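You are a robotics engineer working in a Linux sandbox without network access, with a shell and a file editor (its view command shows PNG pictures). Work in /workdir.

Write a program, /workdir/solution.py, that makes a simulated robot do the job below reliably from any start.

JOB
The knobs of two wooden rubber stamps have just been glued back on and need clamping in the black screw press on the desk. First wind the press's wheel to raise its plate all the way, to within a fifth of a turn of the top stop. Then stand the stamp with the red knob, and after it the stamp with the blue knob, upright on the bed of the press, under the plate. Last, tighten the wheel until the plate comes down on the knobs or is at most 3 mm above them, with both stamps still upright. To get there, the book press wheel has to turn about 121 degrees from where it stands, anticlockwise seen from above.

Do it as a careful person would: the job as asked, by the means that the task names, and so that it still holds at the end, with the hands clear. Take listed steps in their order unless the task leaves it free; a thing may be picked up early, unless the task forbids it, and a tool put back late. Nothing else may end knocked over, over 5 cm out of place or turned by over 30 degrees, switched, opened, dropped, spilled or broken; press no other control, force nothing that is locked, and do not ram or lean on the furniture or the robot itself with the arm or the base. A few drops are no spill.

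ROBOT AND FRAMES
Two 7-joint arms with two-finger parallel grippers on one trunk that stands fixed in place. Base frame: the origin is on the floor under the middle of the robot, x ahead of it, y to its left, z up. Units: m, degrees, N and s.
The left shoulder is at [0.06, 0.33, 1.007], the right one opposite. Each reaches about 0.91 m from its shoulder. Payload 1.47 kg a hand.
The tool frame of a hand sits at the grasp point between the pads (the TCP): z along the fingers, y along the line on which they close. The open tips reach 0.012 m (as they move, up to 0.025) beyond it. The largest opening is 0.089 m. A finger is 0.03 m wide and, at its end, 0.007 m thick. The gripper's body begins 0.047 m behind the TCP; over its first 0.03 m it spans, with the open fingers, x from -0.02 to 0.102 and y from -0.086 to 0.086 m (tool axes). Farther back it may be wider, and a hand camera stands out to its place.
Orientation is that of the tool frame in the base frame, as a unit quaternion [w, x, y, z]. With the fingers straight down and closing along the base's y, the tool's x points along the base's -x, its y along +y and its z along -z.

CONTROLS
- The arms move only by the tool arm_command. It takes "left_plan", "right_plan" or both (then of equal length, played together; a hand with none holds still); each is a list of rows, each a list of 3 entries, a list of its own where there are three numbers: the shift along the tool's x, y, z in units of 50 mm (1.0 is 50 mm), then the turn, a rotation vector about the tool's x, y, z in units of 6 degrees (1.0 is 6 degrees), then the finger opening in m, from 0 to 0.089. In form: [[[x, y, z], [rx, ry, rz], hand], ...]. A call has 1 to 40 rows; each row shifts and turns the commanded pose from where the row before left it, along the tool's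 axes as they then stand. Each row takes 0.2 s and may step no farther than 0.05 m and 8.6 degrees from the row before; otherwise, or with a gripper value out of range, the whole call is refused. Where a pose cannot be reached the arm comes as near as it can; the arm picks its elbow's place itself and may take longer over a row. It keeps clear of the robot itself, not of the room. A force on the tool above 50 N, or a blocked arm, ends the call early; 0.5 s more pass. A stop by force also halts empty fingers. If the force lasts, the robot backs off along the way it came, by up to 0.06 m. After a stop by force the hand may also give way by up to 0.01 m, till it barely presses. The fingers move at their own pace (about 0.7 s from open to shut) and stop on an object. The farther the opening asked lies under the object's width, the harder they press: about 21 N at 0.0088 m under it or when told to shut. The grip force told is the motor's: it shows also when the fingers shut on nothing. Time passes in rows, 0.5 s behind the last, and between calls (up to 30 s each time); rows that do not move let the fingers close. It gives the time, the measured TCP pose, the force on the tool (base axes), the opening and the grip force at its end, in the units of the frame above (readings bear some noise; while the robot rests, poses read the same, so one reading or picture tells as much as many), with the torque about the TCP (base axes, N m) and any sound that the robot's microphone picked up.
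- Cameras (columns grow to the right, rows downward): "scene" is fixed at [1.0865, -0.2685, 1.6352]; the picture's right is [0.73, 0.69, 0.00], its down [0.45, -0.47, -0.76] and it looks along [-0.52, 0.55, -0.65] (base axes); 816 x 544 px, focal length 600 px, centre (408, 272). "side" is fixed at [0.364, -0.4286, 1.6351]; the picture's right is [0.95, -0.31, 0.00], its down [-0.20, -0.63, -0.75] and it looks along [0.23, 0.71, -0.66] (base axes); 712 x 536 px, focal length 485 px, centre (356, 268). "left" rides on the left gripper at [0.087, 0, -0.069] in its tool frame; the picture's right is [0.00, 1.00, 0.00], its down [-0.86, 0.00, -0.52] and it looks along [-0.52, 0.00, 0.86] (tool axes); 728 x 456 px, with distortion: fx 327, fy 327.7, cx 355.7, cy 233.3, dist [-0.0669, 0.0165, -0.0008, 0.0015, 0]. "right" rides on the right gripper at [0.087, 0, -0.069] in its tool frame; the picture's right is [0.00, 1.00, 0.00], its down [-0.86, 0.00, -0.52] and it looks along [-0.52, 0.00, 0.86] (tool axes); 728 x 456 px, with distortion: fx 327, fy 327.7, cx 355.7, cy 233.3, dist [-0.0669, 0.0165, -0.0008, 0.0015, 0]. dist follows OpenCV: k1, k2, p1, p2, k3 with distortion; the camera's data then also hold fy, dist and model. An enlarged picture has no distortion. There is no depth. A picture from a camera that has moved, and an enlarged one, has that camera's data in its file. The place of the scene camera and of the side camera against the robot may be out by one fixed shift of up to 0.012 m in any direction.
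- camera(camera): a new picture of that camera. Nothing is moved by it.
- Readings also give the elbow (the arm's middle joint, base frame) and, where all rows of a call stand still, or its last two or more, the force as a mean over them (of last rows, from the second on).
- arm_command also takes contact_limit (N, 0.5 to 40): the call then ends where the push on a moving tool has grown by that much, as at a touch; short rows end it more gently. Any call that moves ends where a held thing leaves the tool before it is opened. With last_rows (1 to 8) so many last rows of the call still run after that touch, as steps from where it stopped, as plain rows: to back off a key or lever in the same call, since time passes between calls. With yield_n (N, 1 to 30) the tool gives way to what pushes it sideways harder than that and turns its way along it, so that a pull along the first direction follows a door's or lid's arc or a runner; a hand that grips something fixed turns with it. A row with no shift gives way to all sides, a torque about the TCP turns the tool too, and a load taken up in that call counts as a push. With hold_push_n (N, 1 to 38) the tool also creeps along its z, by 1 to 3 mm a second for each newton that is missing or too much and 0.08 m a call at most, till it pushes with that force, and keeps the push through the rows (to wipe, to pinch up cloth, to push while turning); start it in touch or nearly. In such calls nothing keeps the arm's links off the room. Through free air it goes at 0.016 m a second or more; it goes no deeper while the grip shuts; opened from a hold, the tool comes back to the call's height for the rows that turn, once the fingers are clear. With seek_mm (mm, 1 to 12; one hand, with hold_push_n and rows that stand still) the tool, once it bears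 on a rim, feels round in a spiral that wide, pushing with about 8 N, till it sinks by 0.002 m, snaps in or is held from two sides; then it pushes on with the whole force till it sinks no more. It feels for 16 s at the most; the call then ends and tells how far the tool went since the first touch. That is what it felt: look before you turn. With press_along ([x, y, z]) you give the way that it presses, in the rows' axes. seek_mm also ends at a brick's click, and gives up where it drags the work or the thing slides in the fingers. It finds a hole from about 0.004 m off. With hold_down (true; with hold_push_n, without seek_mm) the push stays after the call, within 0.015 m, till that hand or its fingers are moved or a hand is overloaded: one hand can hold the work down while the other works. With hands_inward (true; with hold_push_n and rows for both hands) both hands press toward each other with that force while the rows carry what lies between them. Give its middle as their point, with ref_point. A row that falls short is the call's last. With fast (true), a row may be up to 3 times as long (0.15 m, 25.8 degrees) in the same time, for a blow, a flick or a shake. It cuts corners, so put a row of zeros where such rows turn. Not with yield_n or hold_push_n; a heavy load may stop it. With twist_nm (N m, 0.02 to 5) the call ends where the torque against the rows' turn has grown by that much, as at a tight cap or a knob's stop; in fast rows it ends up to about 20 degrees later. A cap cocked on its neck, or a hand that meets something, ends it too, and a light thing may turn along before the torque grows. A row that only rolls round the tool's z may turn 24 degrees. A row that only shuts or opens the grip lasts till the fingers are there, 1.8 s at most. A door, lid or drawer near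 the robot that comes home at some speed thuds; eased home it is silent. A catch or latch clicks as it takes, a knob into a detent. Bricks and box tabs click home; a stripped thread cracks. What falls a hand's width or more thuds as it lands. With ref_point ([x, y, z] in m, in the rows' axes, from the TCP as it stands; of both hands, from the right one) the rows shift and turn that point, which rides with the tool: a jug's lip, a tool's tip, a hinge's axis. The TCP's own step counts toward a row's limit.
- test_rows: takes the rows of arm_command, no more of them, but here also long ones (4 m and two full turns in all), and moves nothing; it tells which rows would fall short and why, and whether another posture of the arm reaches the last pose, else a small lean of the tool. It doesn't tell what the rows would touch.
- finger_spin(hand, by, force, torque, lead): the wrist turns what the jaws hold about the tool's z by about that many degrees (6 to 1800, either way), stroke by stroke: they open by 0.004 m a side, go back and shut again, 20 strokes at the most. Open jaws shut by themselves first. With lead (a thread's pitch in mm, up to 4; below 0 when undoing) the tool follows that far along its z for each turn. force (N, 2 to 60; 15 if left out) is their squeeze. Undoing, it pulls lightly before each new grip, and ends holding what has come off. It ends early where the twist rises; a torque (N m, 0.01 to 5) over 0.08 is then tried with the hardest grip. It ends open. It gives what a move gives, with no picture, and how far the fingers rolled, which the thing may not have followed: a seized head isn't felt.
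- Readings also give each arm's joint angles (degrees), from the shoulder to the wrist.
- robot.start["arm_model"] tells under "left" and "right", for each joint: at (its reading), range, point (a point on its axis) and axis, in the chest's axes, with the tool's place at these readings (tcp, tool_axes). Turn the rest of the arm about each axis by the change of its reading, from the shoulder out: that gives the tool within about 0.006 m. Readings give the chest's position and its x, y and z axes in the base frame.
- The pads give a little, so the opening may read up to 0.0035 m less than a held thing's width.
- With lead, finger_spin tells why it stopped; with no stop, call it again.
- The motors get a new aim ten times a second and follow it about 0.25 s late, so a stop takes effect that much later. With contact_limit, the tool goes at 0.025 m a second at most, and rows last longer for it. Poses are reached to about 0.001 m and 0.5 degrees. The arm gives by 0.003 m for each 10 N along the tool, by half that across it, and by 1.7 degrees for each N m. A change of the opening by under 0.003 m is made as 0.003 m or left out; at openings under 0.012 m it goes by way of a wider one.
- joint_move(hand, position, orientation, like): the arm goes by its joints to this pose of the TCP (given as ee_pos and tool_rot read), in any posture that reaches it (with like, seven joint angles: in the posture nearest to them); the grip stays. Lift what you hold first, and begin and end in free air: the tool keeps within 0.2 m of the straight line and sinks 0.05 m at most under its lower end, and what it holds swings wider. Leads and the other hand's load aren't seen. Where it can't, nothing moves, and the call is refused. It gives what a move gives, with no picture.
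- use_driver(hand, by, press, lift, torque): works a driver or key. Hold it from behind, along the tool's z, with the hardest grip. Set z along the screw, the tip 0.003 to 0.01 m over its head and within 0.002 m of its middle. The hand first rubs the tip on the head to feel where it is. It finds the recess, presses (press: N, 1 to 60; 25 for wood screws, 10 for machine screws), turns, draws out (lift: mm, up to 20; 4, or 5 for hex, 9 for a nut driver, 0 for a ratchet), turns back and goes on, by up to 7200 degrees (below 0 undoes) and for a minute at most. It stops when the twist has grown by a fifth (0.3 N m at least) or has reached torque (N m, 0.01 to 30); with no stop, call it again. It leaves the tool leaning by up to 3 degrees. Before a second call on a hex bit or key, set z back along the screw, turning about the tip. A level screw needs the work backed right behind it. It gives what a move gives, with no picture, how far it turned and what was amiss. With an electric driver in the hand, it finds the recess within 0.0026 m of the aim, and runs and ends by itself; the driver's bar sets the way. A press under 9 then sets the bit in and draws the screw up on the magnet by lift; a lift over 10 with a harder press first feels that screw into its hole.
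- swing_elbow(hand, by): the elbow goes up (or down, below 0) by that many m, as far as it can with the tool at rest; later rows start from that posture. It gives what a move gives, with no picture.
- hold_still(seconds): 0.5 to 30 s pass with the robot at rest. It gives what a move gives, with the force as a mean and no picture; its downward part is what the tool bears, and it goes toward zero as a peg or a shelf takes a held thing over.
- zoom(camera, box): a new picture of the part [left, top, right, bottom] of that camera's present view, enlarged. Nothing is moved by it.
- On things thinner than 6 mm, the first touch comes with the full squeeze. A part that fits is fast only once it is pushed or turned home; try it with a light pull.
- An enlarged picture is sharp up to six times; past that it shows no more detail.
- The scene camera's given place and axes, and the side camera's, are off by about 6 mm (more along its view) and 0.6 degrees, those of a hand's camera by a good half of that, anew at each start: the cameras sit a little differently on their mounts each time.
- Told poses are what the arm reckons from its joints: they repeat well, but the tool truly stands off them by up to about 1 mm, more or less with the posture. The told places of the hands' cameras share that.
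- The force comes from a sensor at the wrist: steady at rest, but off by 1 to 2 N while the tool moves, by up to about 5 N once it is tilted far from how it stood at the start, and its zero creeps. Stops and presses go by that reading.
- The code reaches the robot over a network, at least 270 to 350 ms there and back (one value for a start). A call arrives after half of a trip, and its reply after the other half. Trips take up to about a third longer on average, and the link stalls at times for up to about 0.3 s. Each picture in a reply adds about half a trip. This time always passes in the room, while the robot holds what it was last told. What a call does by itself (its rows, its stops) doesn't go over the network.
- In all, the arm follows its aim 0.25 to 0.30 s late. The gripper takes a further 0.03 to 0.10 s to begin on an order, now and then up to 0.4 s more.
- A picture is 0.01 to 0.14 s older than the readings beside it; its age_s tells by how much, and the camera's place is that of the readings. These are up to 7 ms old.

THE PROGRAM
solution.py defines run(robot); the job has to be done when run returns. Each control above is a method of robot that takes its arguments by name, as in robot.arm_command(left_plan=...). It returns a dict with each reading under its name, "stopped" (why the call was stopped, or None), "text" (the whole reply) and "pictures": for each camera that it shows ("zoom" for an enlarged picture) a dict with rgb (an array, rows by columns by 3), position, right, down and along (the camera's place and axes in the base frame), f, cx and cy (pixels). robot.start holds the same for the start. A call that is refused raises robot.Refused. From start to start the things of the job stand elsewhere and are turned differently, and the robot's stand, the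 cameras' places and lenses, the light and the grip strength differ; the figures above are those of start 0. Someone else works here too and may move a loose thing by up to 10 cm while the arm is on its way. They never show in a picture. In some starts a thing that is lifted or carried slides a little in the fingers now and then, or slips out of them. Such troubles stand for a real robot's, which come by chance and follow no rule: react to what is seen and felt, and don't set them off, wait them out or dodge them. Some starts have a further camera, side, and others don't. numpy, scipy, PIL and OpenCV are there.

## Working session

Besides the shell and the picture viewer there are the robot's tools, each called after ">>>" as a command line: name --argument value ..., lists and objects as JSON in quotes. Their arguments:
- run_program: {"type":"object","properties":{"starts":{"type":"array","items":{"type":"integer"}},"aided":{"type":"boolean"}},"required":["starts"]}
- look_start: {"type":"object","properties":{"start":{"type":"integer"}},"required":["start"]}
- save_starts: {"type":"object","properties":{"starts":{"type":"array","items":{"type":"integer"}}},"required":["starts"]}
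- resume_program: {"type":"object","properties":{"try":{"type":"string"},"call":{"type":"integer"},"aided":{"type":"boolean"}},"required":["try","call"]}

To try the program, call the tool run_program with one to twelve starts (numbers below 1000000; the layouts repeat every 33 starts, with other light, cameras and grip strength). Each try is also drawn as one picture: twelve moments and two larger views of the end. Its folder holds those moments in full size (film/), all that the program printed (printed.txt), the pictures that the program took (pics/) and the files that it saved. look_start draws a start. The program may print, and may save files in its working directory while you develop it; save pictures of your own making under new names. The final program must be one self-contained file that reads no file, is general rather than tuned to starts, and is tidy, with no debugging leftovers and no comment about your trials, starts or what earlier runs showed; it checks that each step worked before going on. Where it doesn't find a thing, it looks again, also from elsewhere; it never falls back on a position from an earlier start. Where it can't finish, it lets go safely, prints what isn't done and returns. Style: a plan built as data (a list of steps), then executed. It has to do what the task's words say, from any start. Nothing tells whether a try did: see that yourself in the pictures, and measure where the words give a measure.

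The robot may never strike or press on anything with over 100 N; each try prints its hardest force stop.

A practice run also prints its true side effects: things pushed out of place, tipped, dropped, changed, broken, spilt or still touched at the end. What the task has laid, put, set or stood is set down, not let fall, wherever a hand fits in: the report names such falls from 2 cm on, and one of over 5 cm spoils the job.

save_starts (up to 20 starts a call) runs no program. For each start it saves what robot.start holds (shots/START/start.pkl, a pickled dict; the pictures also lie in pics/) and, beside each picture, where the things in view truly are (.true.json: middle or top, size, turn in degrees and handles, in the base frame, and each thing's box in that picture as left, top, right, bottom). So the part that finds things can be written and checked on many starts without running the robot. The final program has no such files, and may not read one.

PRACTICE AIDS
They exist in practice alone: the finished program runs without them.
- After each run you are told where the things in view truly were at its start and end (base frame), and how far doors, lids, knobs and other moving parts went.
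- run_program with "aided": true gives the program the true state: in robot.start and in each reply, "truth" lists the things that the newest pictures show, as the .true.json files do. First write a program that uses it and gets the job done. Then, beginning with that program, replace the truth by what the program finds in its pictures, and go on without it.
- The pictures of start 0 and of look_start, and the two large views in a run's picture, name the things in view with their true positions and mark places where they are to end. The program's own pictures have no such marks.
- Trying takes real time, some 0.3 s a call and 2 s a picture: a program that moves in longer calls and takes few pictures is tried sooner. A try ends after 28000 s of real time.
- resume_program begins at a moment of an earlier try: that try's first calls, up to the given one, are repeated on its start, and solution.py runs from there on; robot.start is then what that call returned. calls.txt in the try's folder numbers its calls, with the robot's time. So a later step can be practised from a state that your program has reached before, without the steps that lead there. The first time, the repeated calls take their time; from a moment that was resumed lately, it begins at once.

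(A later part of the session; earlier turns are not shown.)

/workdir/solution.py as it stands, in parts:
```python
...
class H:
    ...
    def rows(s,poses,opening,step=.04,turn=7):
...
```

View /workdir/view/a.png

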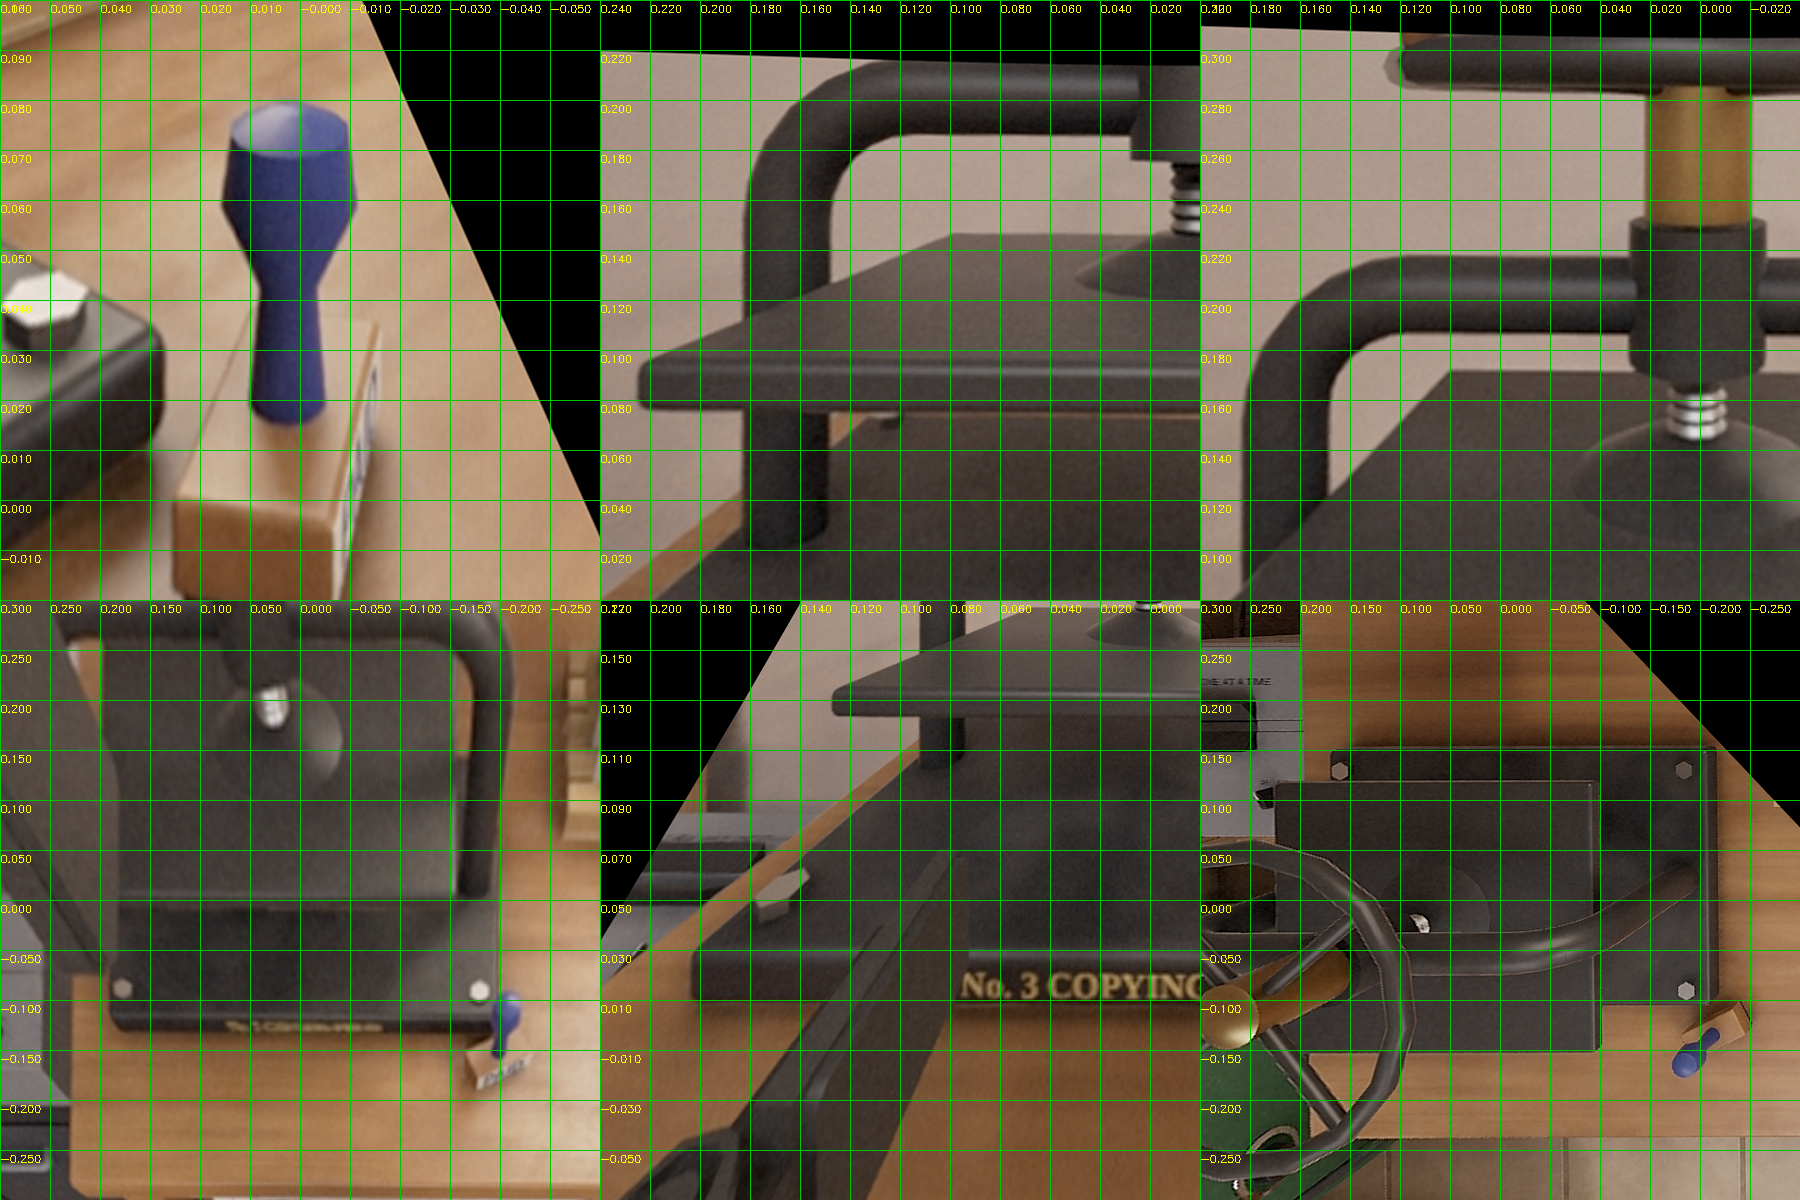

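```bash
mkdir -p /workdir/parts; cd /workdir; cat > parts/a_head.py <<'E'
"""Clamp two rubber stamps in a screw press.

The press is found by fitting its outline to the pictures, the stamps by the
outline of their coloured knobs.  Every move is first played through on a
model of the arm.  PLAN, at the end, lists the steps.

Units are m, degrees and N.  The press frame has its origin on the desk under
the screw, x towards the back of the press and z up.
"""
import cv2
import numpy as np
from scipy import ndimage, optimize
from scipy.spatial.transform import Rotation

UP = np.array([0.0, 0.0, 1.0])

# The press.
BED = (0.13, 0.19)              # half depth, half width
BED_TOP = 0.025
PLATE = (0.12, 0.14)
PLATE_UNDER = 0.126             # at the top stop
PLATE_THICK = 0.014
PITCH = 0.025                   # travel of the plate in one turn
WHEEL_RADIUS = 0.11
WHEEL_Z = 0.291
CRANK_GRIP_Z = 0.342
CRANK_TOP = 0.362
RAISE_TURN = 121.0              # anticlockwise, as the job says

# A stamp: height over its foot and radius, up the knob.
KNOB = np.array([[0.021, 0.0078], [0.043, 0.006], [0.061, 0.0138], [0.075, 0.012], [0.078, 0.003]])
STAMP_HEIGHT = 0.078
BLOCK_RADIUS = 0.034
BLOCK_TOP = 0.021
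KNOB_GRIP_Z = 0.056

# The hand.
WIDE, AJAR, SHUT = 0.089, 0.056, 0.0
KNOB_AHEAD = 0.011              # a knob is held this far beyond the TCP
STROKE = 35.0                   # the wheel's turn between two grips


class Trouble(Exception):
    """A step did not work."""


# ---------------------------------------------------------------- geometry

def unit(v):
    return v / np.linalg.norm(v, axis=-1, keepdims=True)


def wrap(angle):
    return (angle + 180.0) % 360.0 - 180.0


def heading(angle):
    """Level unit vector(s) in the direction of angle."""
    a = np.radians(angle)
    return np.stack([np.cos(a), np.sin(a), np.zeros_like(a)], -1)


def bearing(v):
    return np.degrees(np.arctan2(v[..., 1], v[..., 0]))


def yawed(angle):
    """Rotation(s) about the vertical."""
    x = heading(angle)
    return np.stack([x, heading(angle + 90.0), np.broadcast_to(UP, x.shape)], -1)


def tool_axes(azimuth, dip):
    """Fingers along azimuth and dip below level, closing level, camera on top."""
    azimuth, dip = np.broadcast_arrays(azimuth, dip)
    ahead, d = heading(azimuth), np.radians(dip)[..., None]
    z = np.cos(d) * ahead - np.sin(d) * UP
    x = np.sin(d) * ahead + np.cos(d) * UP
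    return np.stack([x, np.cross(z, x), z], -1)


def turn_between(a, b):
    """Rotation vector(s) in a's axes, in radians, from a to b."""
    return Rotation.from_matrix(np.swapaxes(a, -1, -2) @ b).as_rotvec()


def between(start, end, step, turn):
    """The poses that lead from start to end in even steps."""
    (p0, r0), (p1, r1) = start, end
    spin = turn_between(r0, r1)
    need = max(np.linalg.norm(p1 - p0, axis=-1).max() / step,
               np.degrees(np.linalg.norm(spin, axis=-1).max()) / turn)
    n = max(1, int(np.ceil(need)))
    return [(p0 + (p1 - p0) * k / n, r0 @ Rotation.from_rotvec(spin * k / n).as_matrix())
            for k in range(1, n + 1)]


class Press:
    """Where the press stands, and how its wheel and plate stand."""

    def __init__(self, origin, yaw, drop=RAISE_TURN / 360.0 * PITCH, crank=None):
        self.origin, self.yaw = np.array(origin, float), float(yaw)
        self.drop = drop        # of the plate below the top stop
        self.crank = crank      # its direction from the screw, in the press frame

    def world(self, points):
        return self.origin + np.asarray(points, float) @ yawed(self.yaw).T

    def local(self, points):
        return (points - self.origin) @ yawed(self.yaw)

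    def crank_at(self, angle, z=CRANK_GRIP_Z):
        return self.world(WHEEL_RADIUS * heading(angle) + z * UP)

    def solids(self, crank=True):
        """Upright prisms: x, y, half depth, half width, corner radius, bottom, top."""
        under = PLATE_UNDER - self.drop
        solids = [(0, 0, *BED, 0, 0, BED_TOP),
                  (0, 0, *PLATE, 0, under, under + PLATE_THICK),
                  (0, 0, 0, 0.165, 0.027, 0, 0.23),
                  (0, 0, 0, 0, WHEEL_RADIUS + 0.01, WHEEL_Z - 0.01, WHEEL_Z + 0.012)]
        if crank and self.crank is None:
            solids.append((0, 0, 0, 0, WHEEL_RADIUS + 0.015, WHEEL_Z, CRANK_TOP))
        elif crank:
            solids.append((*WHEEL_RADIUS * heading(self.crank)[:2], 0, 0, 0.015, WHEEL_Z, CRANK_TOP))
        return solids


class Stamp:
    """A stamp's place: the middle of its foot, and its axis from foot to knob."""

    def __init__(self, foot, axis=UP):
        self.foot, self.axis = np.array(foot, float), unit(np.array(axis, float))

    def at(self, height):
        return self.foot + height * self.axis

    @property
    def tilt(self):
        return np.degrees(np.arccos(np.clip(self.axis[2], -1, 1)))

    def solids(self, press):
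        x, y, z = press.local(self.foot)
        if self.tilt < 20:
            return [(x, y, 0, 0, BLOCK_RADIUS, 0, z + BLOCK_TOP), (x, y, 0, 0, 0.015, 0, z + STAMP_HEIGHT)]
        parts = [(press.local(self.at(height)), radius) for height, radius in ((0.01, 0.034), (0.06, 0.02))]
        return [(p[0], p[1], 0, 0, radius, 0, p[2] + 0.018) for p, radius in parts]


def distance_to(solids, points):
    """Distance of points (press frame) from the nearest prism or the desk."""
    nearest = points[..., 2].copy()
    for x, y, depth, width, radius, bottom, top in solids:
        dx, dy = np.abs(points[..., 0] - x) - depth, np.abs(points[..., 1] - y) - width
        side = np.hypot(np.maximum(dx, 0), np.maximum(dy, 0)) - radius
        rise = np.maximum(bottom - points[..., 2], points[..., 2] - top)
        np.minimum(nearest, np.hypot(np.maximum(side, 0), np.maximum(rise, 0)), out=nearest)
    return nearest

E
cat > parts/c_arm.py <<'E'

# ---------------------------------------------------------------- the arms

def hand_balls(opening):
    """The hand as balls in the tool frame: x, y, z, radius."""
    y = opening / 2
    pair = [(0.009, y + 0.004, 0.017, 0.006), (-0.009, y + 0.004, 0.017, 0.006),
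            (0.009, y + 0.006, -0.005, 0.007), (-0.009, y + 0.006, -0.005, 0.007),
            (0, y + 0.015, -0.028, 0.014), (0, y + 0.028, -0.048, 0.014),
            (0.003, 0.025, -0.074, 0.025), (0, 0.025, -0.11, 0.033),
            (-0.046, 0.01, -0.097, 0.014), (-0.046, 0.01, -0.116, 0.014)]
    middle = [(0.003, 0, -0.074, 0.025), (0.087, 0, -0.086, 0.024), (0.055, 0, -0.112, 0.012),
              (0, 0, -0.16, 0.042), (0, 0, -0.21, 0.042), (0, 0, -0.25, 0.048)]
    return np.array(pair + [(x, -y, z, r) for x, y, z, r in pair] + middle)


class Arm:
    """Kinematics of one arm, for many postures at a time."""

    LINK_RADII = np.array([0.07, 0.075, 0.07, 0.06, 0.055, 0.075])

    def __init__(self, start, side):
        model = start["arm_model"][side]
        chest, axes = np.array(start["chest position"]), np.array(start["chest axes"])
        self.zero = np.array(model["at"])
        self.low, self.high = np.array(model["range"], float).T
        self.points = np.array(model["point"]) @ axes + chest
        self.axes = unit(np.array(model["axis"]) @ axes)
        self.tcp = np.array(model["tcp"]) @ axes + chest
        self.tool = Rotation.from_matrix((np.array(model["tool_axes"]) @ axes).T).as_matrix()
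        self.shoulder = self.points[0]
        self.cross = np.cross(np.eye(3), self.axes[:, None])

    def forward(self, q):
        """TCP, tool axes, and a point and the axis of each joint."""
        angles = np.radians(q - self.zero)
        turn, shift = np.tile(np.eye(3), (len(q), 1, 1)), np.zeros((len(q), 3))
        points, axes = [], []
        for point, axis, k, a in zip(self.points, self.axes, self.cross, angles.T):
            points.append(turn @ point + shift)
            axes.append(turn @ axis)
            turn = turn @ (np.eye(3) + np.sin(a)[:, None, None] * k + (1 - np.cos(a))[:, None, None] * (k @ k))
            shift = points[-1] - turn @ point
        return turn @ self.tcp + shift, turn @ self.tool, np.stack(points, 1), np.stack(axes, 1)

    def solve(self, q, pose, rounds):
        """Go to pose with the least joint motion, as the arm does; gives the postures and their miss."""
        for left in range(rounds, -1, -1):
            tcp, tool, points, axes = self.forward(q)
            miss = np.hstack([pose[0] - tcp, 0.15 * np.cross(tool, pose[1], axis=-2).sum(-1)])
            if left == 0:
                return q, np.linalg.norm(miss, axis=1) + 0.01 * np.linalg.norm(tool - pose[1], axis=(1, 2))
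            jac = np.concatenate([np.cross(axes, tcp[:, None] - points), 0.3 * axes], 2)
            gain = np.linalg.solve(jac.transpose(0, 2, 1) @ jac + 1e-4 * np.eye(6), miss[..., None])
            step = np.degrees(jac @ gain)[..., 0]
            step *= 25 / np.maximum(25, np.abs(step).max(1, keepdims=True))
            q = np.clip(q + step, self.low, self.high)

    def slack(self, q):
        """Degrees to the nearest joint limit or to the stretched elbow."""
        return np.minimum(np.minimum(q - self.low, self.high - q).min(1), q[:, 3] - 27)

    def balls(self, q, opening):
        """Middles of the balls of the links and of the hand."""
        tcp, tool, points, axes = self.forward(q)
        elbow, wrist = points[:, 3], points[:, 4]
        back = axes[:, 4] * np.sign(((elbow - wrist) * axes[:, 4]).sum(1))[:, None]
        links = [(points[:, 0] + points[:, 2]) / 2, elbow] + [wrist + s * back for s in (0.26, 0.17, 0.09, 0)]
        return np.stack(links, 1), tcp[:, None] + hand_balls(opening)[:, :3] @ tool.transpose(0, 2, 1)

    def postures(self, point, count, rng):
        """Random postures that face point, to start solving from."""
        q = rng.uniform([-60, -20, -80, 50, -120, -70, -120], [60, 90, 80, 150, 120, 90, 120], (count, 7))
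        q[:, 0] += np.sign(self.axes[0, 2]) * bearing(point - self.shoulder)
        flipped = rng.random(count) < 0.3
        q[flipped, 4] = wrap(q[flipped, 4] + 180)
        q[flipped, 6] = wrap(q[flipped, 6] + 180)
        return np.clip(q, self.low, self.high)


class Room:
    """What one arm has to keep clear of."""

    def __init__(self, press, solids, arm, other):
        self.press, self.arm = press, arm
        links, hand = other.arm.balls(other.joints[None], WIDE)
        balls = zip(press.local(np.vstack([links[0], hand[0, -5:]])), [*Arm.LINK_RADII, *[0.09] * 5])
        posts = zip(press.local(np.array([np.zeros(3), other.arm.shoulder])), (0.06, 0.08), (2.0, 0.35))
        self.solids = (solids + [(x, y, 0, 0, r, z - r, z + r) for (x, y, z), r in balls]
                       + [(x, y, 0, 0, r, 0, top) for (x, y, _), r, top in posts])

    def clearance(self, q, opening):
        """The least room round the links, and round the hand."""
        links, hand = self.arm.balls(q, opening)
        radii = hand_balls(opening)[:, 3]
        for_links = (distance_to(self.solids, self.press.local(links)) - Arm.LINK_RADII).min(1)
        for_hand = (distance_to(self.solids, self.press.local(hand)) - radii).min(1)
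        outer = np.concatenate([links[:, -1:], hand[:, [0, 5, 10, 15, -5, -3, -1]]], 1)
        column = np.minimum(outer[..., 2:], self.arm.shoulder[2]) * UP + self.arm.shoulder * (1 - UP)
        own = np.minimum(np.linalg.norm(outer - column, axis=2), np.linalg.norm(outer - links[:, :1], axis=2))
        return np.minimum(for_links, own.min(1) - 0.15), for_hand

    def rate(self, q, path):
        """Cost of following each of a batch of paths from the postures q; infinite if it can't be done.

        A path is a list of (positions, tool axes, opening, points of the load in the tool frame).
        """
        cost, live = np.zeros(len(q)), np.arange(len(q))
        least = np.full((len(q), 3), np.inf)
        for before, (p, r, opening, load) in zip(path[:1] + path, path):
            steps = between((before[0][live], before[1][live]), (p[live], r[live]), 0.03, 9)
            keep = np.arange(len(live))
            for step_p, step_r in steps:
                pose = step_p[keep], step_r[keep]
                after, miss = self.arm.solve(q, pose, 2)
                links, hand = self.clearance(after, opening)
                if load is not None:
                    held = self.press.local(pose[0][:, None] + load[live] @ pose[1].transpose(0, 2, 1))
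                    hand = np.minimum(hand, distance_to(self.solids, held).min(1))
                move, slack = np.abs(after - q).max(1), self.arm.slack(after)
                least[live] = np.minimum(least[live], np.stack([slack, links, hand], 1))
                cost[live] += (move / 40) ** 2
                fine = (miss < 0.003) & (move < 30) & (slack > 5) & (links > 0.005) & (hand > 0.002)
                cost[live[~fine]] = np.inf
                q, live, keep = after[fine], live[fine], keep[fine]
                if not len(live):
                    return cost
        tight = np.clip(1 - least / [30, 0.05, 0.02], 0, 1)
        return cost + (tight ** 2) @ [3, 2, 3]

    def route(self, start, goal, opening, rng):
        """Postures that lead by straight joint moves from start to goal, the last included."""
        def clear(a, b):
            share = np.linspace(0, 1, 25)[:, None, None]
            links, hand = self.clearance((a + share * (b - a)).reshape(-1, 7), opening)
            room = np.minimum(links, hand).reshape(25, -1)
            return room.min(0) > np.minimum(0.035, 0.8 * np.minimum(room[0], room[-1]))

        if clear(start[None], goal[None])[0]:
            return [goal]
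        spread = rng.uniform(10, 60, (400, 1))
        vias = start + rng.random((400, 1)) * (goal - start) + spread * rng.normal(size=(400, 7))
        vias = vias[self.arm.slack(vias) > 10]
        vias = vias[np.minimum(*self.clearance(vias, opening)) > 0.06]
        if len(vias):
            vias = vias[clear(start[None], vias) & clear(vias, goal[None])]
        if not len(vias):
            return None
        length = np.linalg.norm(vias - start, axis=1) + np.linalg.norm(vias - goal, axis=1)
        return [vias[np.argmin(length)], goal]


class Hand:
    """Commands for one hand, and its latest readings."""

    def __init__(self, robot, side):
        self.robot, self.side, self.arm = robot, side, Arm(robot.start, side)
        self.opening = WIDE
        self.read(robot.start)
        self.aim = self.pose

    def read(self, reply):
        w, x, y, z = reply[self.side + "_tool_rot"]
        self.pose = np.array(reply[self.side + "_ee_pos"]), Rotation.from_quat([x, y, z, w]).as_matrix()
        self.joints = np.array(reply[self.side + "_joint angles"])
        self.force = np.array(reply[self.side + "_force"])
        self.width = reply[self.side + "_grip_width"]
        self.stopped = reply["stopped"]

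    def picture(self):
        return Picture(self.robot.camera(camera=self.side)["pictures"][self.side])

    def follow(self, poses, opening=None, step=0.03, turn=7.0, **limits):
        """Go straight from pose to pose; False if the call was stopped on the way."""
        self.opening = self.opening if opening is None else opening
        rows, (p, r) = [], self.aim
        for pose in poses:
            for next_p, next_r in between((p, r), pose[:2], step, turn):
                rows.append([(r.T @ (next_p - p) / 0.05).tolist(),
                             (np.degrees(turn_between(r, next_r)) / 6).tolist(), self.opening])
                p, r = next_p, next_r
        for first in range(0, len(rows), 40):
            self.read(self.robot.arm_command(**{self.side + "_plan": rows[first:first + 40]}, **limits))
            if self.stopped:
                self.aim = self.pose
                return False
        self.aim = p, r
        if np.linalg.norm(self.pose[0] - p) > 0.015 or np.linalg.norm(turn_between(self.pose[1], r)) > 0.1:
            self.aim = self.pose
            raise Trouble("the arm fell short of its aim")
        return True

    def move(self, poses, opening=None, **how):
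        """Like follow, for a way that has to be free."""
        if not self.follow(poses, opening, **how):
            raise Trouble("the hand was stopped: " + self.stopped)

    def shift(self, by, **how):
        return self.follow([(self.aim[0] + by, self.aim[1])], **how)

    def grip(self, opening):
        self.follow([self.aim], opening)

    def swing(self, goal):
        """A straight joint move to the posture goal, in short legs."""
        start = self.joints
        legs = int(np.ceil(np.abs(goal - start).max() / 75))
        for leg in range(1, legs + 1):
            q = start + (goal - start) * leg / legs
            tcp, tool, _, _ = self.arm.forward(q[None])
            x, y, z, w = Rotation.from_matrix(tool[0]).as_quat().tolist()
            try:
                self.read(self.robot.joint_move(hand=self.side, position=tcp[0].tolist(),
                                                orientation=[w, x, y, z], like=q.tolist()))
            except self.robot.Refused as why:
                raise Trouble(f"a joint move was refused: {why}") from why
            self.aim = self.pose if self.stopped else (tcp[0], tool[0])
            if self.stopped or np.abs(self.joints - q).max() > 20:
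                raise Trouble("a joint move did not reach its posture")

E
cat > parts/d_paths.py <<'E'

# ---------------------------------------------------------------- paths

def crank_pose(press, angle, azimuth, dip):
    tool = tool_axes(azimuth, dip)
    return press.crank_at(angle) - 0.003 * tool[..., 2], tool


def stroke_poses(press, shoulder, start, end, way):
    """Poses for one stroke of the crank.  The hand turns with it, so the crank can't roll in the fingers."""
    middle = (start + end) / 2
    azimuth = bearing(press.crank_at(middle) - shoulder) + way["aside"]
    angles = np.linspace(start, end, 1 + int(np.ceil(max(abs(end - start), 1) / 6)))
    return [crank_pose(press, a, azimuth + a - middle, way["dip"]) for a in angles]


def over_crank(pose):
    """The pose from which the open fingers come down round the crank."""
    return pose[0] + 0.05 * UP - 0.03 * pose[1][..., 2], pose[1]


def winding_path(press, shoulder, turn, way):
    marks = press.crank + np.linspace(0, turn, 1 + int(np.ceil(abs(turn) / STROKE)))
    poses = [pose for start, end in zip(marks, marks[1:]) for pose in stroke_poses(press, shoulder, start, end, way)]
    return [(*pose, AJAR, None) for pose in [over_crank(poses[0])] + poses + [over_crank(poses[-1])]]


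def slot_depth(dip):
    """How far inside the plate's edge a held knob gets before the gripper's body nears that edge."""
    d = np.radians(dip)
    return (0.047 + KNOB_AHEAD) * np.cos(d) - 0.027 * np.sin(d) - 0.005


def carrying_path(press, stamp, way):
    """Take the stamp by its knob and stand it at way["spot"] (press frame), facing way["facing"].

    The poses are: look, over, grip, lifted, carried, lowered, entered, stood, drawn back, away.
    """
    grasp = tool_axes(0.0, way["dip"]) @ yawed(way["roll"])
    if stamp.tilt < 20:
        frame = yawed(way["azimuth"])
    else:
        down = unit(stamp.axis * stamp.axis[2] - UP)
        frame = np.stack([down, np.cross(stamp.axis, down), stamp.axis], -1)
    taken, stood = frame @ grasp, yawed(press.yaw + way["facing"]) @ grasp
    ahead = heading(press.yaw + way["facing"])
    hold = way["hold"][:, None]
    grip = stamp.at(KNOB_GRIP_Z) - hold * taken[..., 2]
    end = press.world(way["spot"]) + KNOB_GRIP_Z * UP - hold * stood[..., 2]
    entry = end + 0.007 * UP - way["run_in"][:, None] * ahead
    level = press.origin[2] + KNOB_GRIP_Z + way["height"][:, None] - hold * stood[..., 2:, 2]
    ring = [BLOCK_RADIUS * heading(a) + z * UP for a in np.arange(0.0, 360, 60) for z in (0, BLOCK_TOP)]
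    load = (np.array(ring + [0.05 * UP, STAMP_HEIGHT * UP]) - KNOB_GRIP_Z * UP) @ grasp + hold[:, None] * UP
    back = end - (way["run_in"][:, None] + 0.01) * ahead
    return [(grip + 0.075 * UP - 0.04 * taken[..., 2], taken, WIDE, None),
            (grip + 0.045 * UP, taken, AJAR, None),
            (grip, taken, AJAR, None),
            (grip * (1 - UP) + level * UP, taken, 0.028, None),
            (entry * (1 - UP) + level * UP, stood, 0.028, load),
            (entry, stood, 0.028, load),
            (end + 0.007 * UP, stood, 0.028, load),
            (end, stood, AJAR, None),
            (back, stood, AJAR, None),
            (back + 0.08 * UP - 0.03 * stood[..., 2], stood, AJAR, None)]


def ways_into_press(press, count, rng, side, taken):
    """Random ways to carry a standing stamp to the given side of the bed, and how little each is liked."""
    dip, azimuth = rng.uniform(13, 20, count), rng.uniform(-55, 55, count)
    y = side * rng.uniform(-0.02, 0.09, count)
    depth = slot_depth(dip)
    way = {"dip": dip, "roll": np.zeros(count), "azimuth": press.yaw + azimuth, "facing": np.zeros(count),
           "spot": np.stack([depth - PLATE[0], y, np.full(count, BED_TOP)], 1), "run_in": depth + 0.055,
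           "height": rng.choice([0.035, 0.035, 0.06, 0.1], count), "hold": np.full(count, KNOB_AHEAD)}
    dislike = (azimuth / 45) ** 2 + ((y - 0.05 * side) / 0.025) ** 2 + (dip - 13) / 7 + 50 * (way["height"] - 0.035)
    if taken is not None:
        dislike[np.abs(y - taken) < 0.08] = np.inf
    return way, dislike


def ways_onto_desk(press, count, rng, stamp, shoulder, aim, other):
    """Random ways to stand a stamp, upright or fallen, on the desk near aim (press frame)."""
    spot = aim + rng.normal(size=(count, 3)) * [0.015, 0.05, 0]
    spot[:, 0] = np.clip(spot[:, 0], -0.23, -0.185)
    fallen = stamp.tilt >= 20
    dip = rng.uniform(20, 65, count) if fallen else rng.uniform(30, 85, count)
    towards = bearing(press.world(spot) - shoulder) - press.yaw
    way = {"dip": dip, "roll": rng.choice([0.0, 180.0], count), "facing": towards + rng.uniform(-80, 80, count),
           "azimuth": bearing(stamp.foot - shoulder) + rng.uniform(-80, 80, count),
           "spot": spot, "run_in": np.zeros(count), "hold": np.full(count, 0.016 if fallen else 0.005),
           "height": rng.choice([0.03, 0.05, 0.1] if fallen else [0.02, 0.05, 0.1], count)}
    dislike = np.linalg.norm(spot - aim, axis=1) / 0.03 + 30 * way["height"] + ((dip - (30 if fallen else 60)) / 25) ** 2
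    if other is not None:
        dislike[np.linalg.norm(spot[:, :2] - press.local(other.foot)[:2], axis=1) < 0.11] = np.inf
    return way, dislike


def pick(way, index):
    return {name: value[index] for name, value in way.items()}

E
cat > parts/e_job.py <<'E'

# ---------------------------------------------------------------- the job

class Job:
    def __init__(self, robot):
        self.robot = robot
        self.hands = [Hand(robot, "left"), Hand(robot, "right")]
        self.rng = np.random.default_rng(0)
        self.press = None
        self.stamps = {}

    # Getting about.

    def room(self, hand, but=None):
        """What hand has to keep clear of; but names the crank or a stamp that it is to touch."""
        solids = self.press.solids(crank=but != "crank")
        for colour, stamp in self.stamps.items():
            if colour != but and stamp is not None:
                solids += stamp.solids(self.press)
        return Room(self.press, solids, hand.arm, self.hands[hand is self.hands[0]])

    def best_way(self, hand, room, ways, path_of, count=600, tries=3):
        """The best of some random ways and postures: (way, first posture), or None."""
        for _ in range(tries):
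            way, dislike = ways(count)
            first = path_of(way)[0]
            q = hand.arm.postures(first[0].mean(0), count, self.rng)
            q[::5] = hand.joints
            q, miss = hand.arm.solve(q, first, 30)
            fine = np.flatnonzero((miss < 0.001) & (hand.arm.slack(q) > 8) & np.isfinite(dislike))
            if len(fine):
                cost = room.rate(q[fine], path_of(pick(way, fine))) + dislike[fine]
                cost += np.linalg.norm(q[fine] - hand.joints, axis=1) / 250
                if np.isfinite(cost.min()):
                    best = fine[np.argmin(cost)]
                    return pick(way, [best]), q[best]
            count *= 2
        return None

    def travel(self, hand, goal):
        """Bring the empty hand to the posture goal through free air."""
        room = self.room(hand)
        for _ in range(4):
            route = room.route(hand.joints, goal, hand.opening, self.rng)
            if route is not None:
                for q in route:
                    hand.swing(q)
                return
        raise Trouble("no free way was found for the arm")

    def park(self, hand):
        """Fold the arm high and near its shoulder, a little outward."""
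        outward = np.sign(hand.arm.shoulder[1] * hand.arm.axes[0, 2])
        goal = np.array([15 * outward, -30, 0, 75, 0, 105, np.clip(hand.joints[6], -150, 150)])
        if np.abs(goal - hand.joints).max() > 3:
            self.travel(hand, goal)

    def go_to(self, hand, poses_of):
        """Bring the hand to the best of some random poses; False if none can be reached."""
        def ways(count):
            p, r, dislike = poses_of(count)
            return {"p": p, "r": r}, dislike

        found = self.best_way(hand, self.room(hand), ways, lambda way: [(way["p"], way["r"], WIDE, None)], 200)
        if found is not None:
            self.travel(hand, found[1])
            if hand.opening != WIDE:
                hand.grip(WIDE)
        return found is not None

    # The wheel.

    def take_crank(self, turn):
        """Bring the open fingers round the crank, in a posture that is good for the whole turn."""
        hand, press, rng = self.hands[0], self.press, self.rng

        def ways(count):
            way = {"dip": rng.uniform(20, 45, count), "aside": rng.uniform(-15, 15, count)}
            return way, ((way["dip"] - 28) / 15) ** 2 + (way["aside"] / 15) ** 2

        found = self.best_way(hand, self.room(hand, "crank"), ways,
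                              lambda way: winding_path(press, hand.arm.shoulder, turn, way), 400)
        if found is None:
            raise Trouble("the crank is out of reach")
        way = pick(found[0], 0)
        self.travel(hand, found[1])
        first = stroke_poses(press, hand.arm.shoulder, press.crank, press.crank + np.sign(turn) * STROKE, way)[0]
        hand.move([over_crank(first)], WIDE)
        self.sight_crank(hand)
        first = stroke_poses(press, hand.arm.shoulder, press.crank, press.crank + np.sign(turn) * STROKE, way)[0]
        hand.move([first], AJAR, contact_limit=8)
        return way

    def leave_crank(self):
        hand = self.hands[0]
        hand.grip(AJAR)
        hand.move([over_crank(hand.aim)])

    def stroke(self, turn, way, limit):
        """Grip the crank anew and turn it; gives how far it went and the push that it took."""
        hand, press = self.hands[0], self.press
        poses = stroke_poses(press, hand.arm.shoulder, press.crank, press.crank + turn, way)
        hand.move(poses[:1], AJAR)
        hand.grip(SHUT)
        if not 0.016 < hand.width < 0.03:
            raise Trouble("the crank is not between the fingers")
        start = press.crank
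        hand.follow(poses[1:], contact_limit=limit)
        press.crank += wrap(bearing(press.local(hand.pose[0] + 0.003 * hand.pose[1][:, 2])) - press.crank)
        push = -np.sign(turn) * hand.force @ heading(press.yaw + press.crank + 90)
        stopped = hand.stopped
        hand.grip(AJAR)
        self.sight_crank(hand)
        press.drop -= (press.crank - start) / 360 * PITCH
        print("stroke", turn, press.crank - start, push, stopped)
        return press.crank - start, push, stopped

    def raise_plate(self):
        way = self.take_crank(RAISE_TURN + 35)
        for turn in [30, 30, 30, 30, 35]:
            _, _, stopped = self.stroke(turn, way, 16)
            if stopped:
                break
        self.press.drop = 0
        self.leave_crank()

    def tighten(self):
        way = self.take_crank(-360)
        for turn in [-35] * 9 + [-15] * 3:
            _, _, stopped = self.stroke(turn, way, 16)
            if stopped:
                break
        self.leave_crank()
        self.park(self.hands[0])

    # The stamps.

    def carry(self, hand, colour, way):
        path = [(p[0], r[0]) for p, r, _, _ in carrying_path(self.press, self.stamps[colour], way)]
        look, over, grip, lifted, carried, lowered, entered, stood, back, away = path
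        hand.move([over], AJAR)
        hand.move([grip], contact_limit=5)
        hand.grip(SHUT)
        hand.picture()
        hand.move([lifted], step=0.015)
        hand.picture()
        hand.move([carried, lowered], step=0.02, turn=4)
        hand.picture()
        hand.move([entered], contact_limit=5)
        hand.follow([(stood[0] - 0.006 * UP, stood[1])], step=0.003, contact_limit=2.5)
        print("stood", hand.pose[0] - stood[0])
        hand.picture()
        hand.grip(AJAR)
        hand.move([back, away], step=0.02)
        self.stamps[colour] = Stamp(self.press.world(way["spot"][0]))

    def stand_stamp(self, colour, side):
        hand, press = self.hands[0], self.press
        for _ in range(5):
            stamp = self.stamps[colour]
            other = self.stamps["blue" if colour == "red" else "red"]
            taken = press.local(other.foot)[1] if press.local(other.foot)[0] > -BED[0] and press.local(other.foot)[2] > 0.01 else None
            found = self.best_way(hand, self.room(hand, colour), lambda n: ways_into_press(press, n, self.rng, side, taken),
                                  lambda way: carrying_path(press, stamp, way), 1000)
            if found is None:
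                raise Trouble("no way")
            print(found)
            self.travel(hand, found[1])
            hand.grip(WIDE)
            self.sight_stamp(hand, colour)
            if np.linalg.norm(self.stamps[colour].foot - stamp.foot) < 0.01:
                self.carry(hand, colour, found[0])
                return

E
cat > parts/z_aided.py <<'E'
class Picture:
    def __init__(self,d): pass
np.set_printoptions(precision=4,suppress=True,linewidth=200)
NAMES={'red':'sold stamp','blue':'paid stamp'}
def thing(r,name):
    for t in r['truth']:
        if t['name']==name: return t
def true_press(t):
    o=np.array(t['pivot'])-[0,0,.291]; a=bearing(np.array(t['handles'][0])-o)
    return Press(o,round(float(wrap(a-(270-t['now'])))/5)*5,t['now']/360*PITCH,270-t['now'])
def find_press(self):
    self.press=true_press(thing(self.robot.start,'book press wheel'))
    self.hands.sort(key=lambda h:np.linalg.norm(h.arm.shoulder-self.press.origin))
    for c,n in NAMES.items(): self.stamps[c]=Stamp([*thing(self.robot.start,n)['centre'][:2],.76])
    self.park(self.hands[1])
def sight_crank(self,hand):
    r=self.robot.camera(camera=hand.side); t=thing(r,'book press wheel')
    print('   crank believed %.1f true %.1f now %.1f'%(self.press.crank,270-t['now'],t['now']),[(x['centre'],x['tilt'],x['foot_top_z']) for x in r['truth'] if 'stamp' in x['name']]); self.press.crank=270-t['now']
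def sight_stamp(self,hand,c):
    t=thing(self.robot.camera(camera=hand.side),NAMES[c]); print('   stamp',t)
    self.stamps[c]=Stamp([*t['centre'][:2],t['foot_top_z'][0]])
Job.find_press,Job.sight_crank,Job.sight_stamp=find_press,sight_crank,sight_stamp
_read=Hand.read
def read(self,r):
    _read(self,r); print(r['time_s'],self.side[0],self.pose[0],'F',self.force,'w',self.width,'q',self.joints.round(),(self.stopped or '')[:150])
Hand.read=read
def run(robot):
    job=Job(robot); job.find_press(); job.raise_plate(); job.stand_stamp('red',1); job.stand_stamp('blue',-1); job.tighten()
E
cat parts/a_head.py parts/c_arm.py parts/d_paths.py parts/e_job.py parts/z_aided.py > solution.py
cat > plantest.py <<'E'
import pickle,json,glob,time,sys
from solution import *
import solution
Hand.read=solution._read
class Fake:
    def __init__(s,n):
        s.start=pickle.load(open(f'shots/{n}/start.pkl','rb')); th={}
        for f in glob.glob(f'shots/{n}/pics/*.true.json'):
            for t in json.load(open(f))['things']: th[t['name']]=t
        s.start['truth']=list(th.values())
def swing(self,q): self.joints=q
Hand.swing=swing
for n in map(int,sys.argv[1:]):
    job=Job(Fake(n)); job.find_press(); hand=job.hands[0]; press=job.press; rng=job.rng
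    def ways(count):
        way = {"dip": rng.uniform(20, 45, count), "aside": rng.uniform(-15, 15, count)}
        return way, ((way["dip"] - 28) / 15) ** 2 + (way["aside"] / 15) ** 2
    print('start',n,hand.side,press.origin,press.yaw,[press.local(s.foot).round(3) for s in job.stamps.values()])
    def show(name,f,t,room,pf):
        if f is None: print('   ',name,'NONE'); return
        job.travel(hand,f[1])
        print('   ',name,'%.1fs'%(time.time()-t),'cost %.1f'%room.rate(f[1][None],pf(f[0]))[0],{k:np.round(v[0],3).tolist() for k,v in f[0].items() if k in('dip','aside','azimuth','spot','height')},f[1].round())
    t=time.time(); room=job.room(hand,'crank'); pf=lambda w:winding_path(press,hand.arm.shoulder,156,w); show('raise',job.best_way(hand,room,ways,pf,400),t,room,pf)
    press.crank=270.; press.drop=0; taken=None
    for c,side in(('red',1),('blue',-1)):
        t=time.time(); room=job.room(hand,c); pf=lambda w:carrying_path(press,job.stamps[c],w)
        f=job.best_way(hand,room,lambda k:ways_into_press(press,k,rng,side,taken),pf,1000); show(c,f,t,room,pf)
        spot=f[0]['spot'][0] if f else np.array([-.076,.05*side,.025])
        job.stamps[c]=Stamp(press.world(spot)); taken=spot[1]
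    t=time.time(); room=job.room(hand,'crank'); pf=lambda w:winding_path(press,hand.arm.shoulder,-350,w); show('tight',job.best_way(hand,room,ways,pf,400),t,room,pf)
E
python3 plantest.py 0 1 7 15 18 20 23 27 30
```

```text
start 0 left [0.79 0.36 0.76] 0.0 [array([-0.2  , -0.435,  0.   ]), array([-0.16, -0.19,  0.  ])]
    raise 0.5s cost 2.3 {'dip': 22.815, 'aside': -7.693} [  62.   34. -100.  109.  103.   59.  -89.]
    red 0.4s cost 3.7 {'dip': 19.272, 'azimuth': -4.596, 'spot': [-0.079, 0.047, 0.025], 'height': 0.1} [ 29.  53.  42. 104.  56. -79. -45.]
    blue 0.3s cost 2.6 {'dip': 19.298, 'azimuth': -2.843, 'spot': [-0.079, -0.069, 0.025], 'height': 0.035} [-93. -51. 113. 149.   6. -52.  48.]
    tight 0.5s cost 3.6 {'dip': 29.986, 'aside': -14.081} [  62.   83. -119.   95.  116.   69.  -38.]
start 1 left [0.79 0.21 0.76] 0.0 [array([-0.252, -0.381,  0.   ]), array([-0.151, -0.132,  0.   ])]
    raise 0.4s cost 2.0 {'dip': 20.4, 'aside': 4.57} [ -72.   87.  116.  116. -113.   52.   37.]
    red 0.5s cost 3.1 {'dip': 18.795, 'azimuth': -11.544, 'spot': [-0.079, 0.033, 0.025], 'height': 0.035} [   2.   56.   72.  117. -135.   85.  119.]
    blue 0.2s cost 2.0 {'dip': 15.779, 'azimuth': 2.349, 'spot': [-0.077, -0.061, 0.025], 'height': 0.035} [ -19.   26.   58.  133. -133.   65.  140.]
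    tight 0.6s cost 5.5 {'dip': 22.193, 'aside': 12.737} [ -25.   50.   86.   84. -116.   72.   82.]
start 7 left [0.79 0.36 0.76] 0.0 [array([-0.217, -0.3  ,  0.   ]), array([-0.231, -0.147,  0.   ])]
    raise 0.5s cost 2.3 {'dip': 22.815, 'aside': -7.693} [  62.   34. -100.  109.  103.   59.  -89.]
    red 0.4s cost 3.9 {'dip': 17.785, 'azimuth': -36.534, 'spot': [-0.078, 0.053, 0.025], 'height': 0.1} [ 104.   15.  -79.  145.  158.   45. -153.]
    blue 0.3s cost 3.4 {'dip': 13.858, 'azimuth': -47.897, 'spot': [-0.075, -0.041, 0.025], 'height': 0.035} [  83.  -80. -101.  157.   -3.  -12.  -90.]
    tight 0.6s cost 3.6 {'dip': 29.986, 'aside': -14.081} [  62.   83. -119.   95.  116.   69.  -38.]
start 15 left [0.79 0.11 0.76] 0.0 [array([-0.197, -0.388,  0.   ]), array([-0.153, -0.291,  0.   ])]
    raise 0.5s cost 2.0 {'dip': 20.4, 'aside': 4.57} [ -62.   86.  115.  113. -112.   50.   36.]
    red 0.3s cost 2.8 {'dip': 14.102, 'azimuth': -9.285, 'spot': [-0.075, 0.047, 0.025], 'height': 0.1} [  24.   69.   63.   84. -142.   83.  111.]
    blue 0.3s cost 1.9 {'dip': 13.903, 'azimuth': 1.271, 'spot': [-0.075, -0.051, 0.025], 'height': 0.035} [  16.   65.   63.   91. -138.   90.  116.]
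    tight 0.7s cost 7.8 {'dip': 22.193, 'aside': 12.737} [ -10.   53.   82.   73. -118.   70.   78.]
start 18 left [0.79 0.31 0.76] 0.0 [array([-0.214, -0.349,  0.   ]), array([-0.154, -0.327,  0.   ])]
    raise 0.5s cost 2.0 {'dip': 20.4, 'aside': 4.57} [ -81.   87.  116.  115. -113.   52.   37.]
    red 0.3s cost 3.5 {'dip': 17.148, 'azimuth': -35.584, 'spot': [-0.078, 0.065, 0.025], 'height': 0.035} [-13.  49.  57. 139.  10. -66. -43.]
    blue 0.3s cost 3.4 {'dip': 18.345, 'azimuth': -15.469, 'spot': [-0.078, -0.049, 0.025], 'height': 0.035} [ -5.  64.  65. 119.  29. -79. -59.]
    tight 0.5s cost 7.3 {'dip': 39.617, 'aside': -3.367} [-39.  37.  77.  81. -73.  53.  53.]
start 20 left [0.375 0.813 0.76 ] 45.0 [array([-0.2  , -0.248,  0.   ]), array([-0.236, -0.146,  0.   ])]
    raise 0.5s cost 2.4 {'dip': 29.702, 'aside': -3.649} [  27.   53. -132.  130.   95.   74.  -80.]
    red NONE
    blue NONE
    tight 0.8s cost 3.7 {'dip': 28.192, 'aside': -12.674} [  43.   78. -125.  130.  101.   62.  -49.]
start 23 left [0.375 0.813 0.76 ] 45.0 [array([-0.188, -0.479,  0.   ]), array([-0.223, -0.36 ,  0.   ])]
    raise 0.4s cost 2.2 {'dip': 20.068, 'aside': 6.495} [-13. -44. -57. 137. -91.   9.  56.]
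    red NONE
    blue NONE
    tight 0.8s cost 3.8 {'dip': 23.196, 'aside': 12.093} [ 19. -25. -42. 126. -89.  58.  94.]
start 27 left [0.79 0.36 0.76] 0.0 [array([-0.155, -0.285,  0.   ]), array([-0.24 , -0.095,  0.   ])]
    raise 0.5s cost 1.6 {'dip': 24.778, 'aside': 12.376} [ -91.   58.  106.  111. -101.   39.   53.]
    red 0.5s cost 2.2 {'dip': 15.264, 'azimuth': -22.716, 'spot': [-0.076, 0.052, 0.025], 'height': 0.035} [ 144.  -82. -101.  138.   10.  -76.  -80.]
    blue 0.2s cost 3.0 {'dip': 16.004, 'azimuth': -15.276, 'spot': [-0.077, -0.054, 0.025], 'height': 0.035} [ 104.  -77. -102.  167.    3.  -72.  -79.]
    tight 0.4s cost 4.7 {'dip': 35.283, 'aside': -7.014} [  65.   72. -111.   88.   95.   61.  -27.]
start 30 right [ 0.813 -0.304  0.76 ] -45.0 [array([-0.156, -0.424,  0.   ]), array([-0.204, -0.16 ,  0.   ])]
    raise 0.5s cost 2.1 {'dip': 39.742, 'aside': -9.455} [-21.  44.  72.  64. -84.  67.  59.]
    red 0.2s cost 2.3 {'dip': 18.572, 'azimuth': -88.054, 'spot': [-0.079, 0.055, 0.025], 'height': 0.1} [-75. -37.  91. 150. -42.  54. 131.]
    blue 0.2s cost 1.7 {'dip': 14.314, 'azimuth': -55.421, 'spot': [-0.075, -0.043, 0.025], 'height': 0.035} [ -6.  28.  51. 127. -89. 100. 148.]
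    tight 0.5s cost 7.8 {'dip': 32.251, 'aside': -0.521} [-79.  67. 109. 102. -81.  46.  20.]
```

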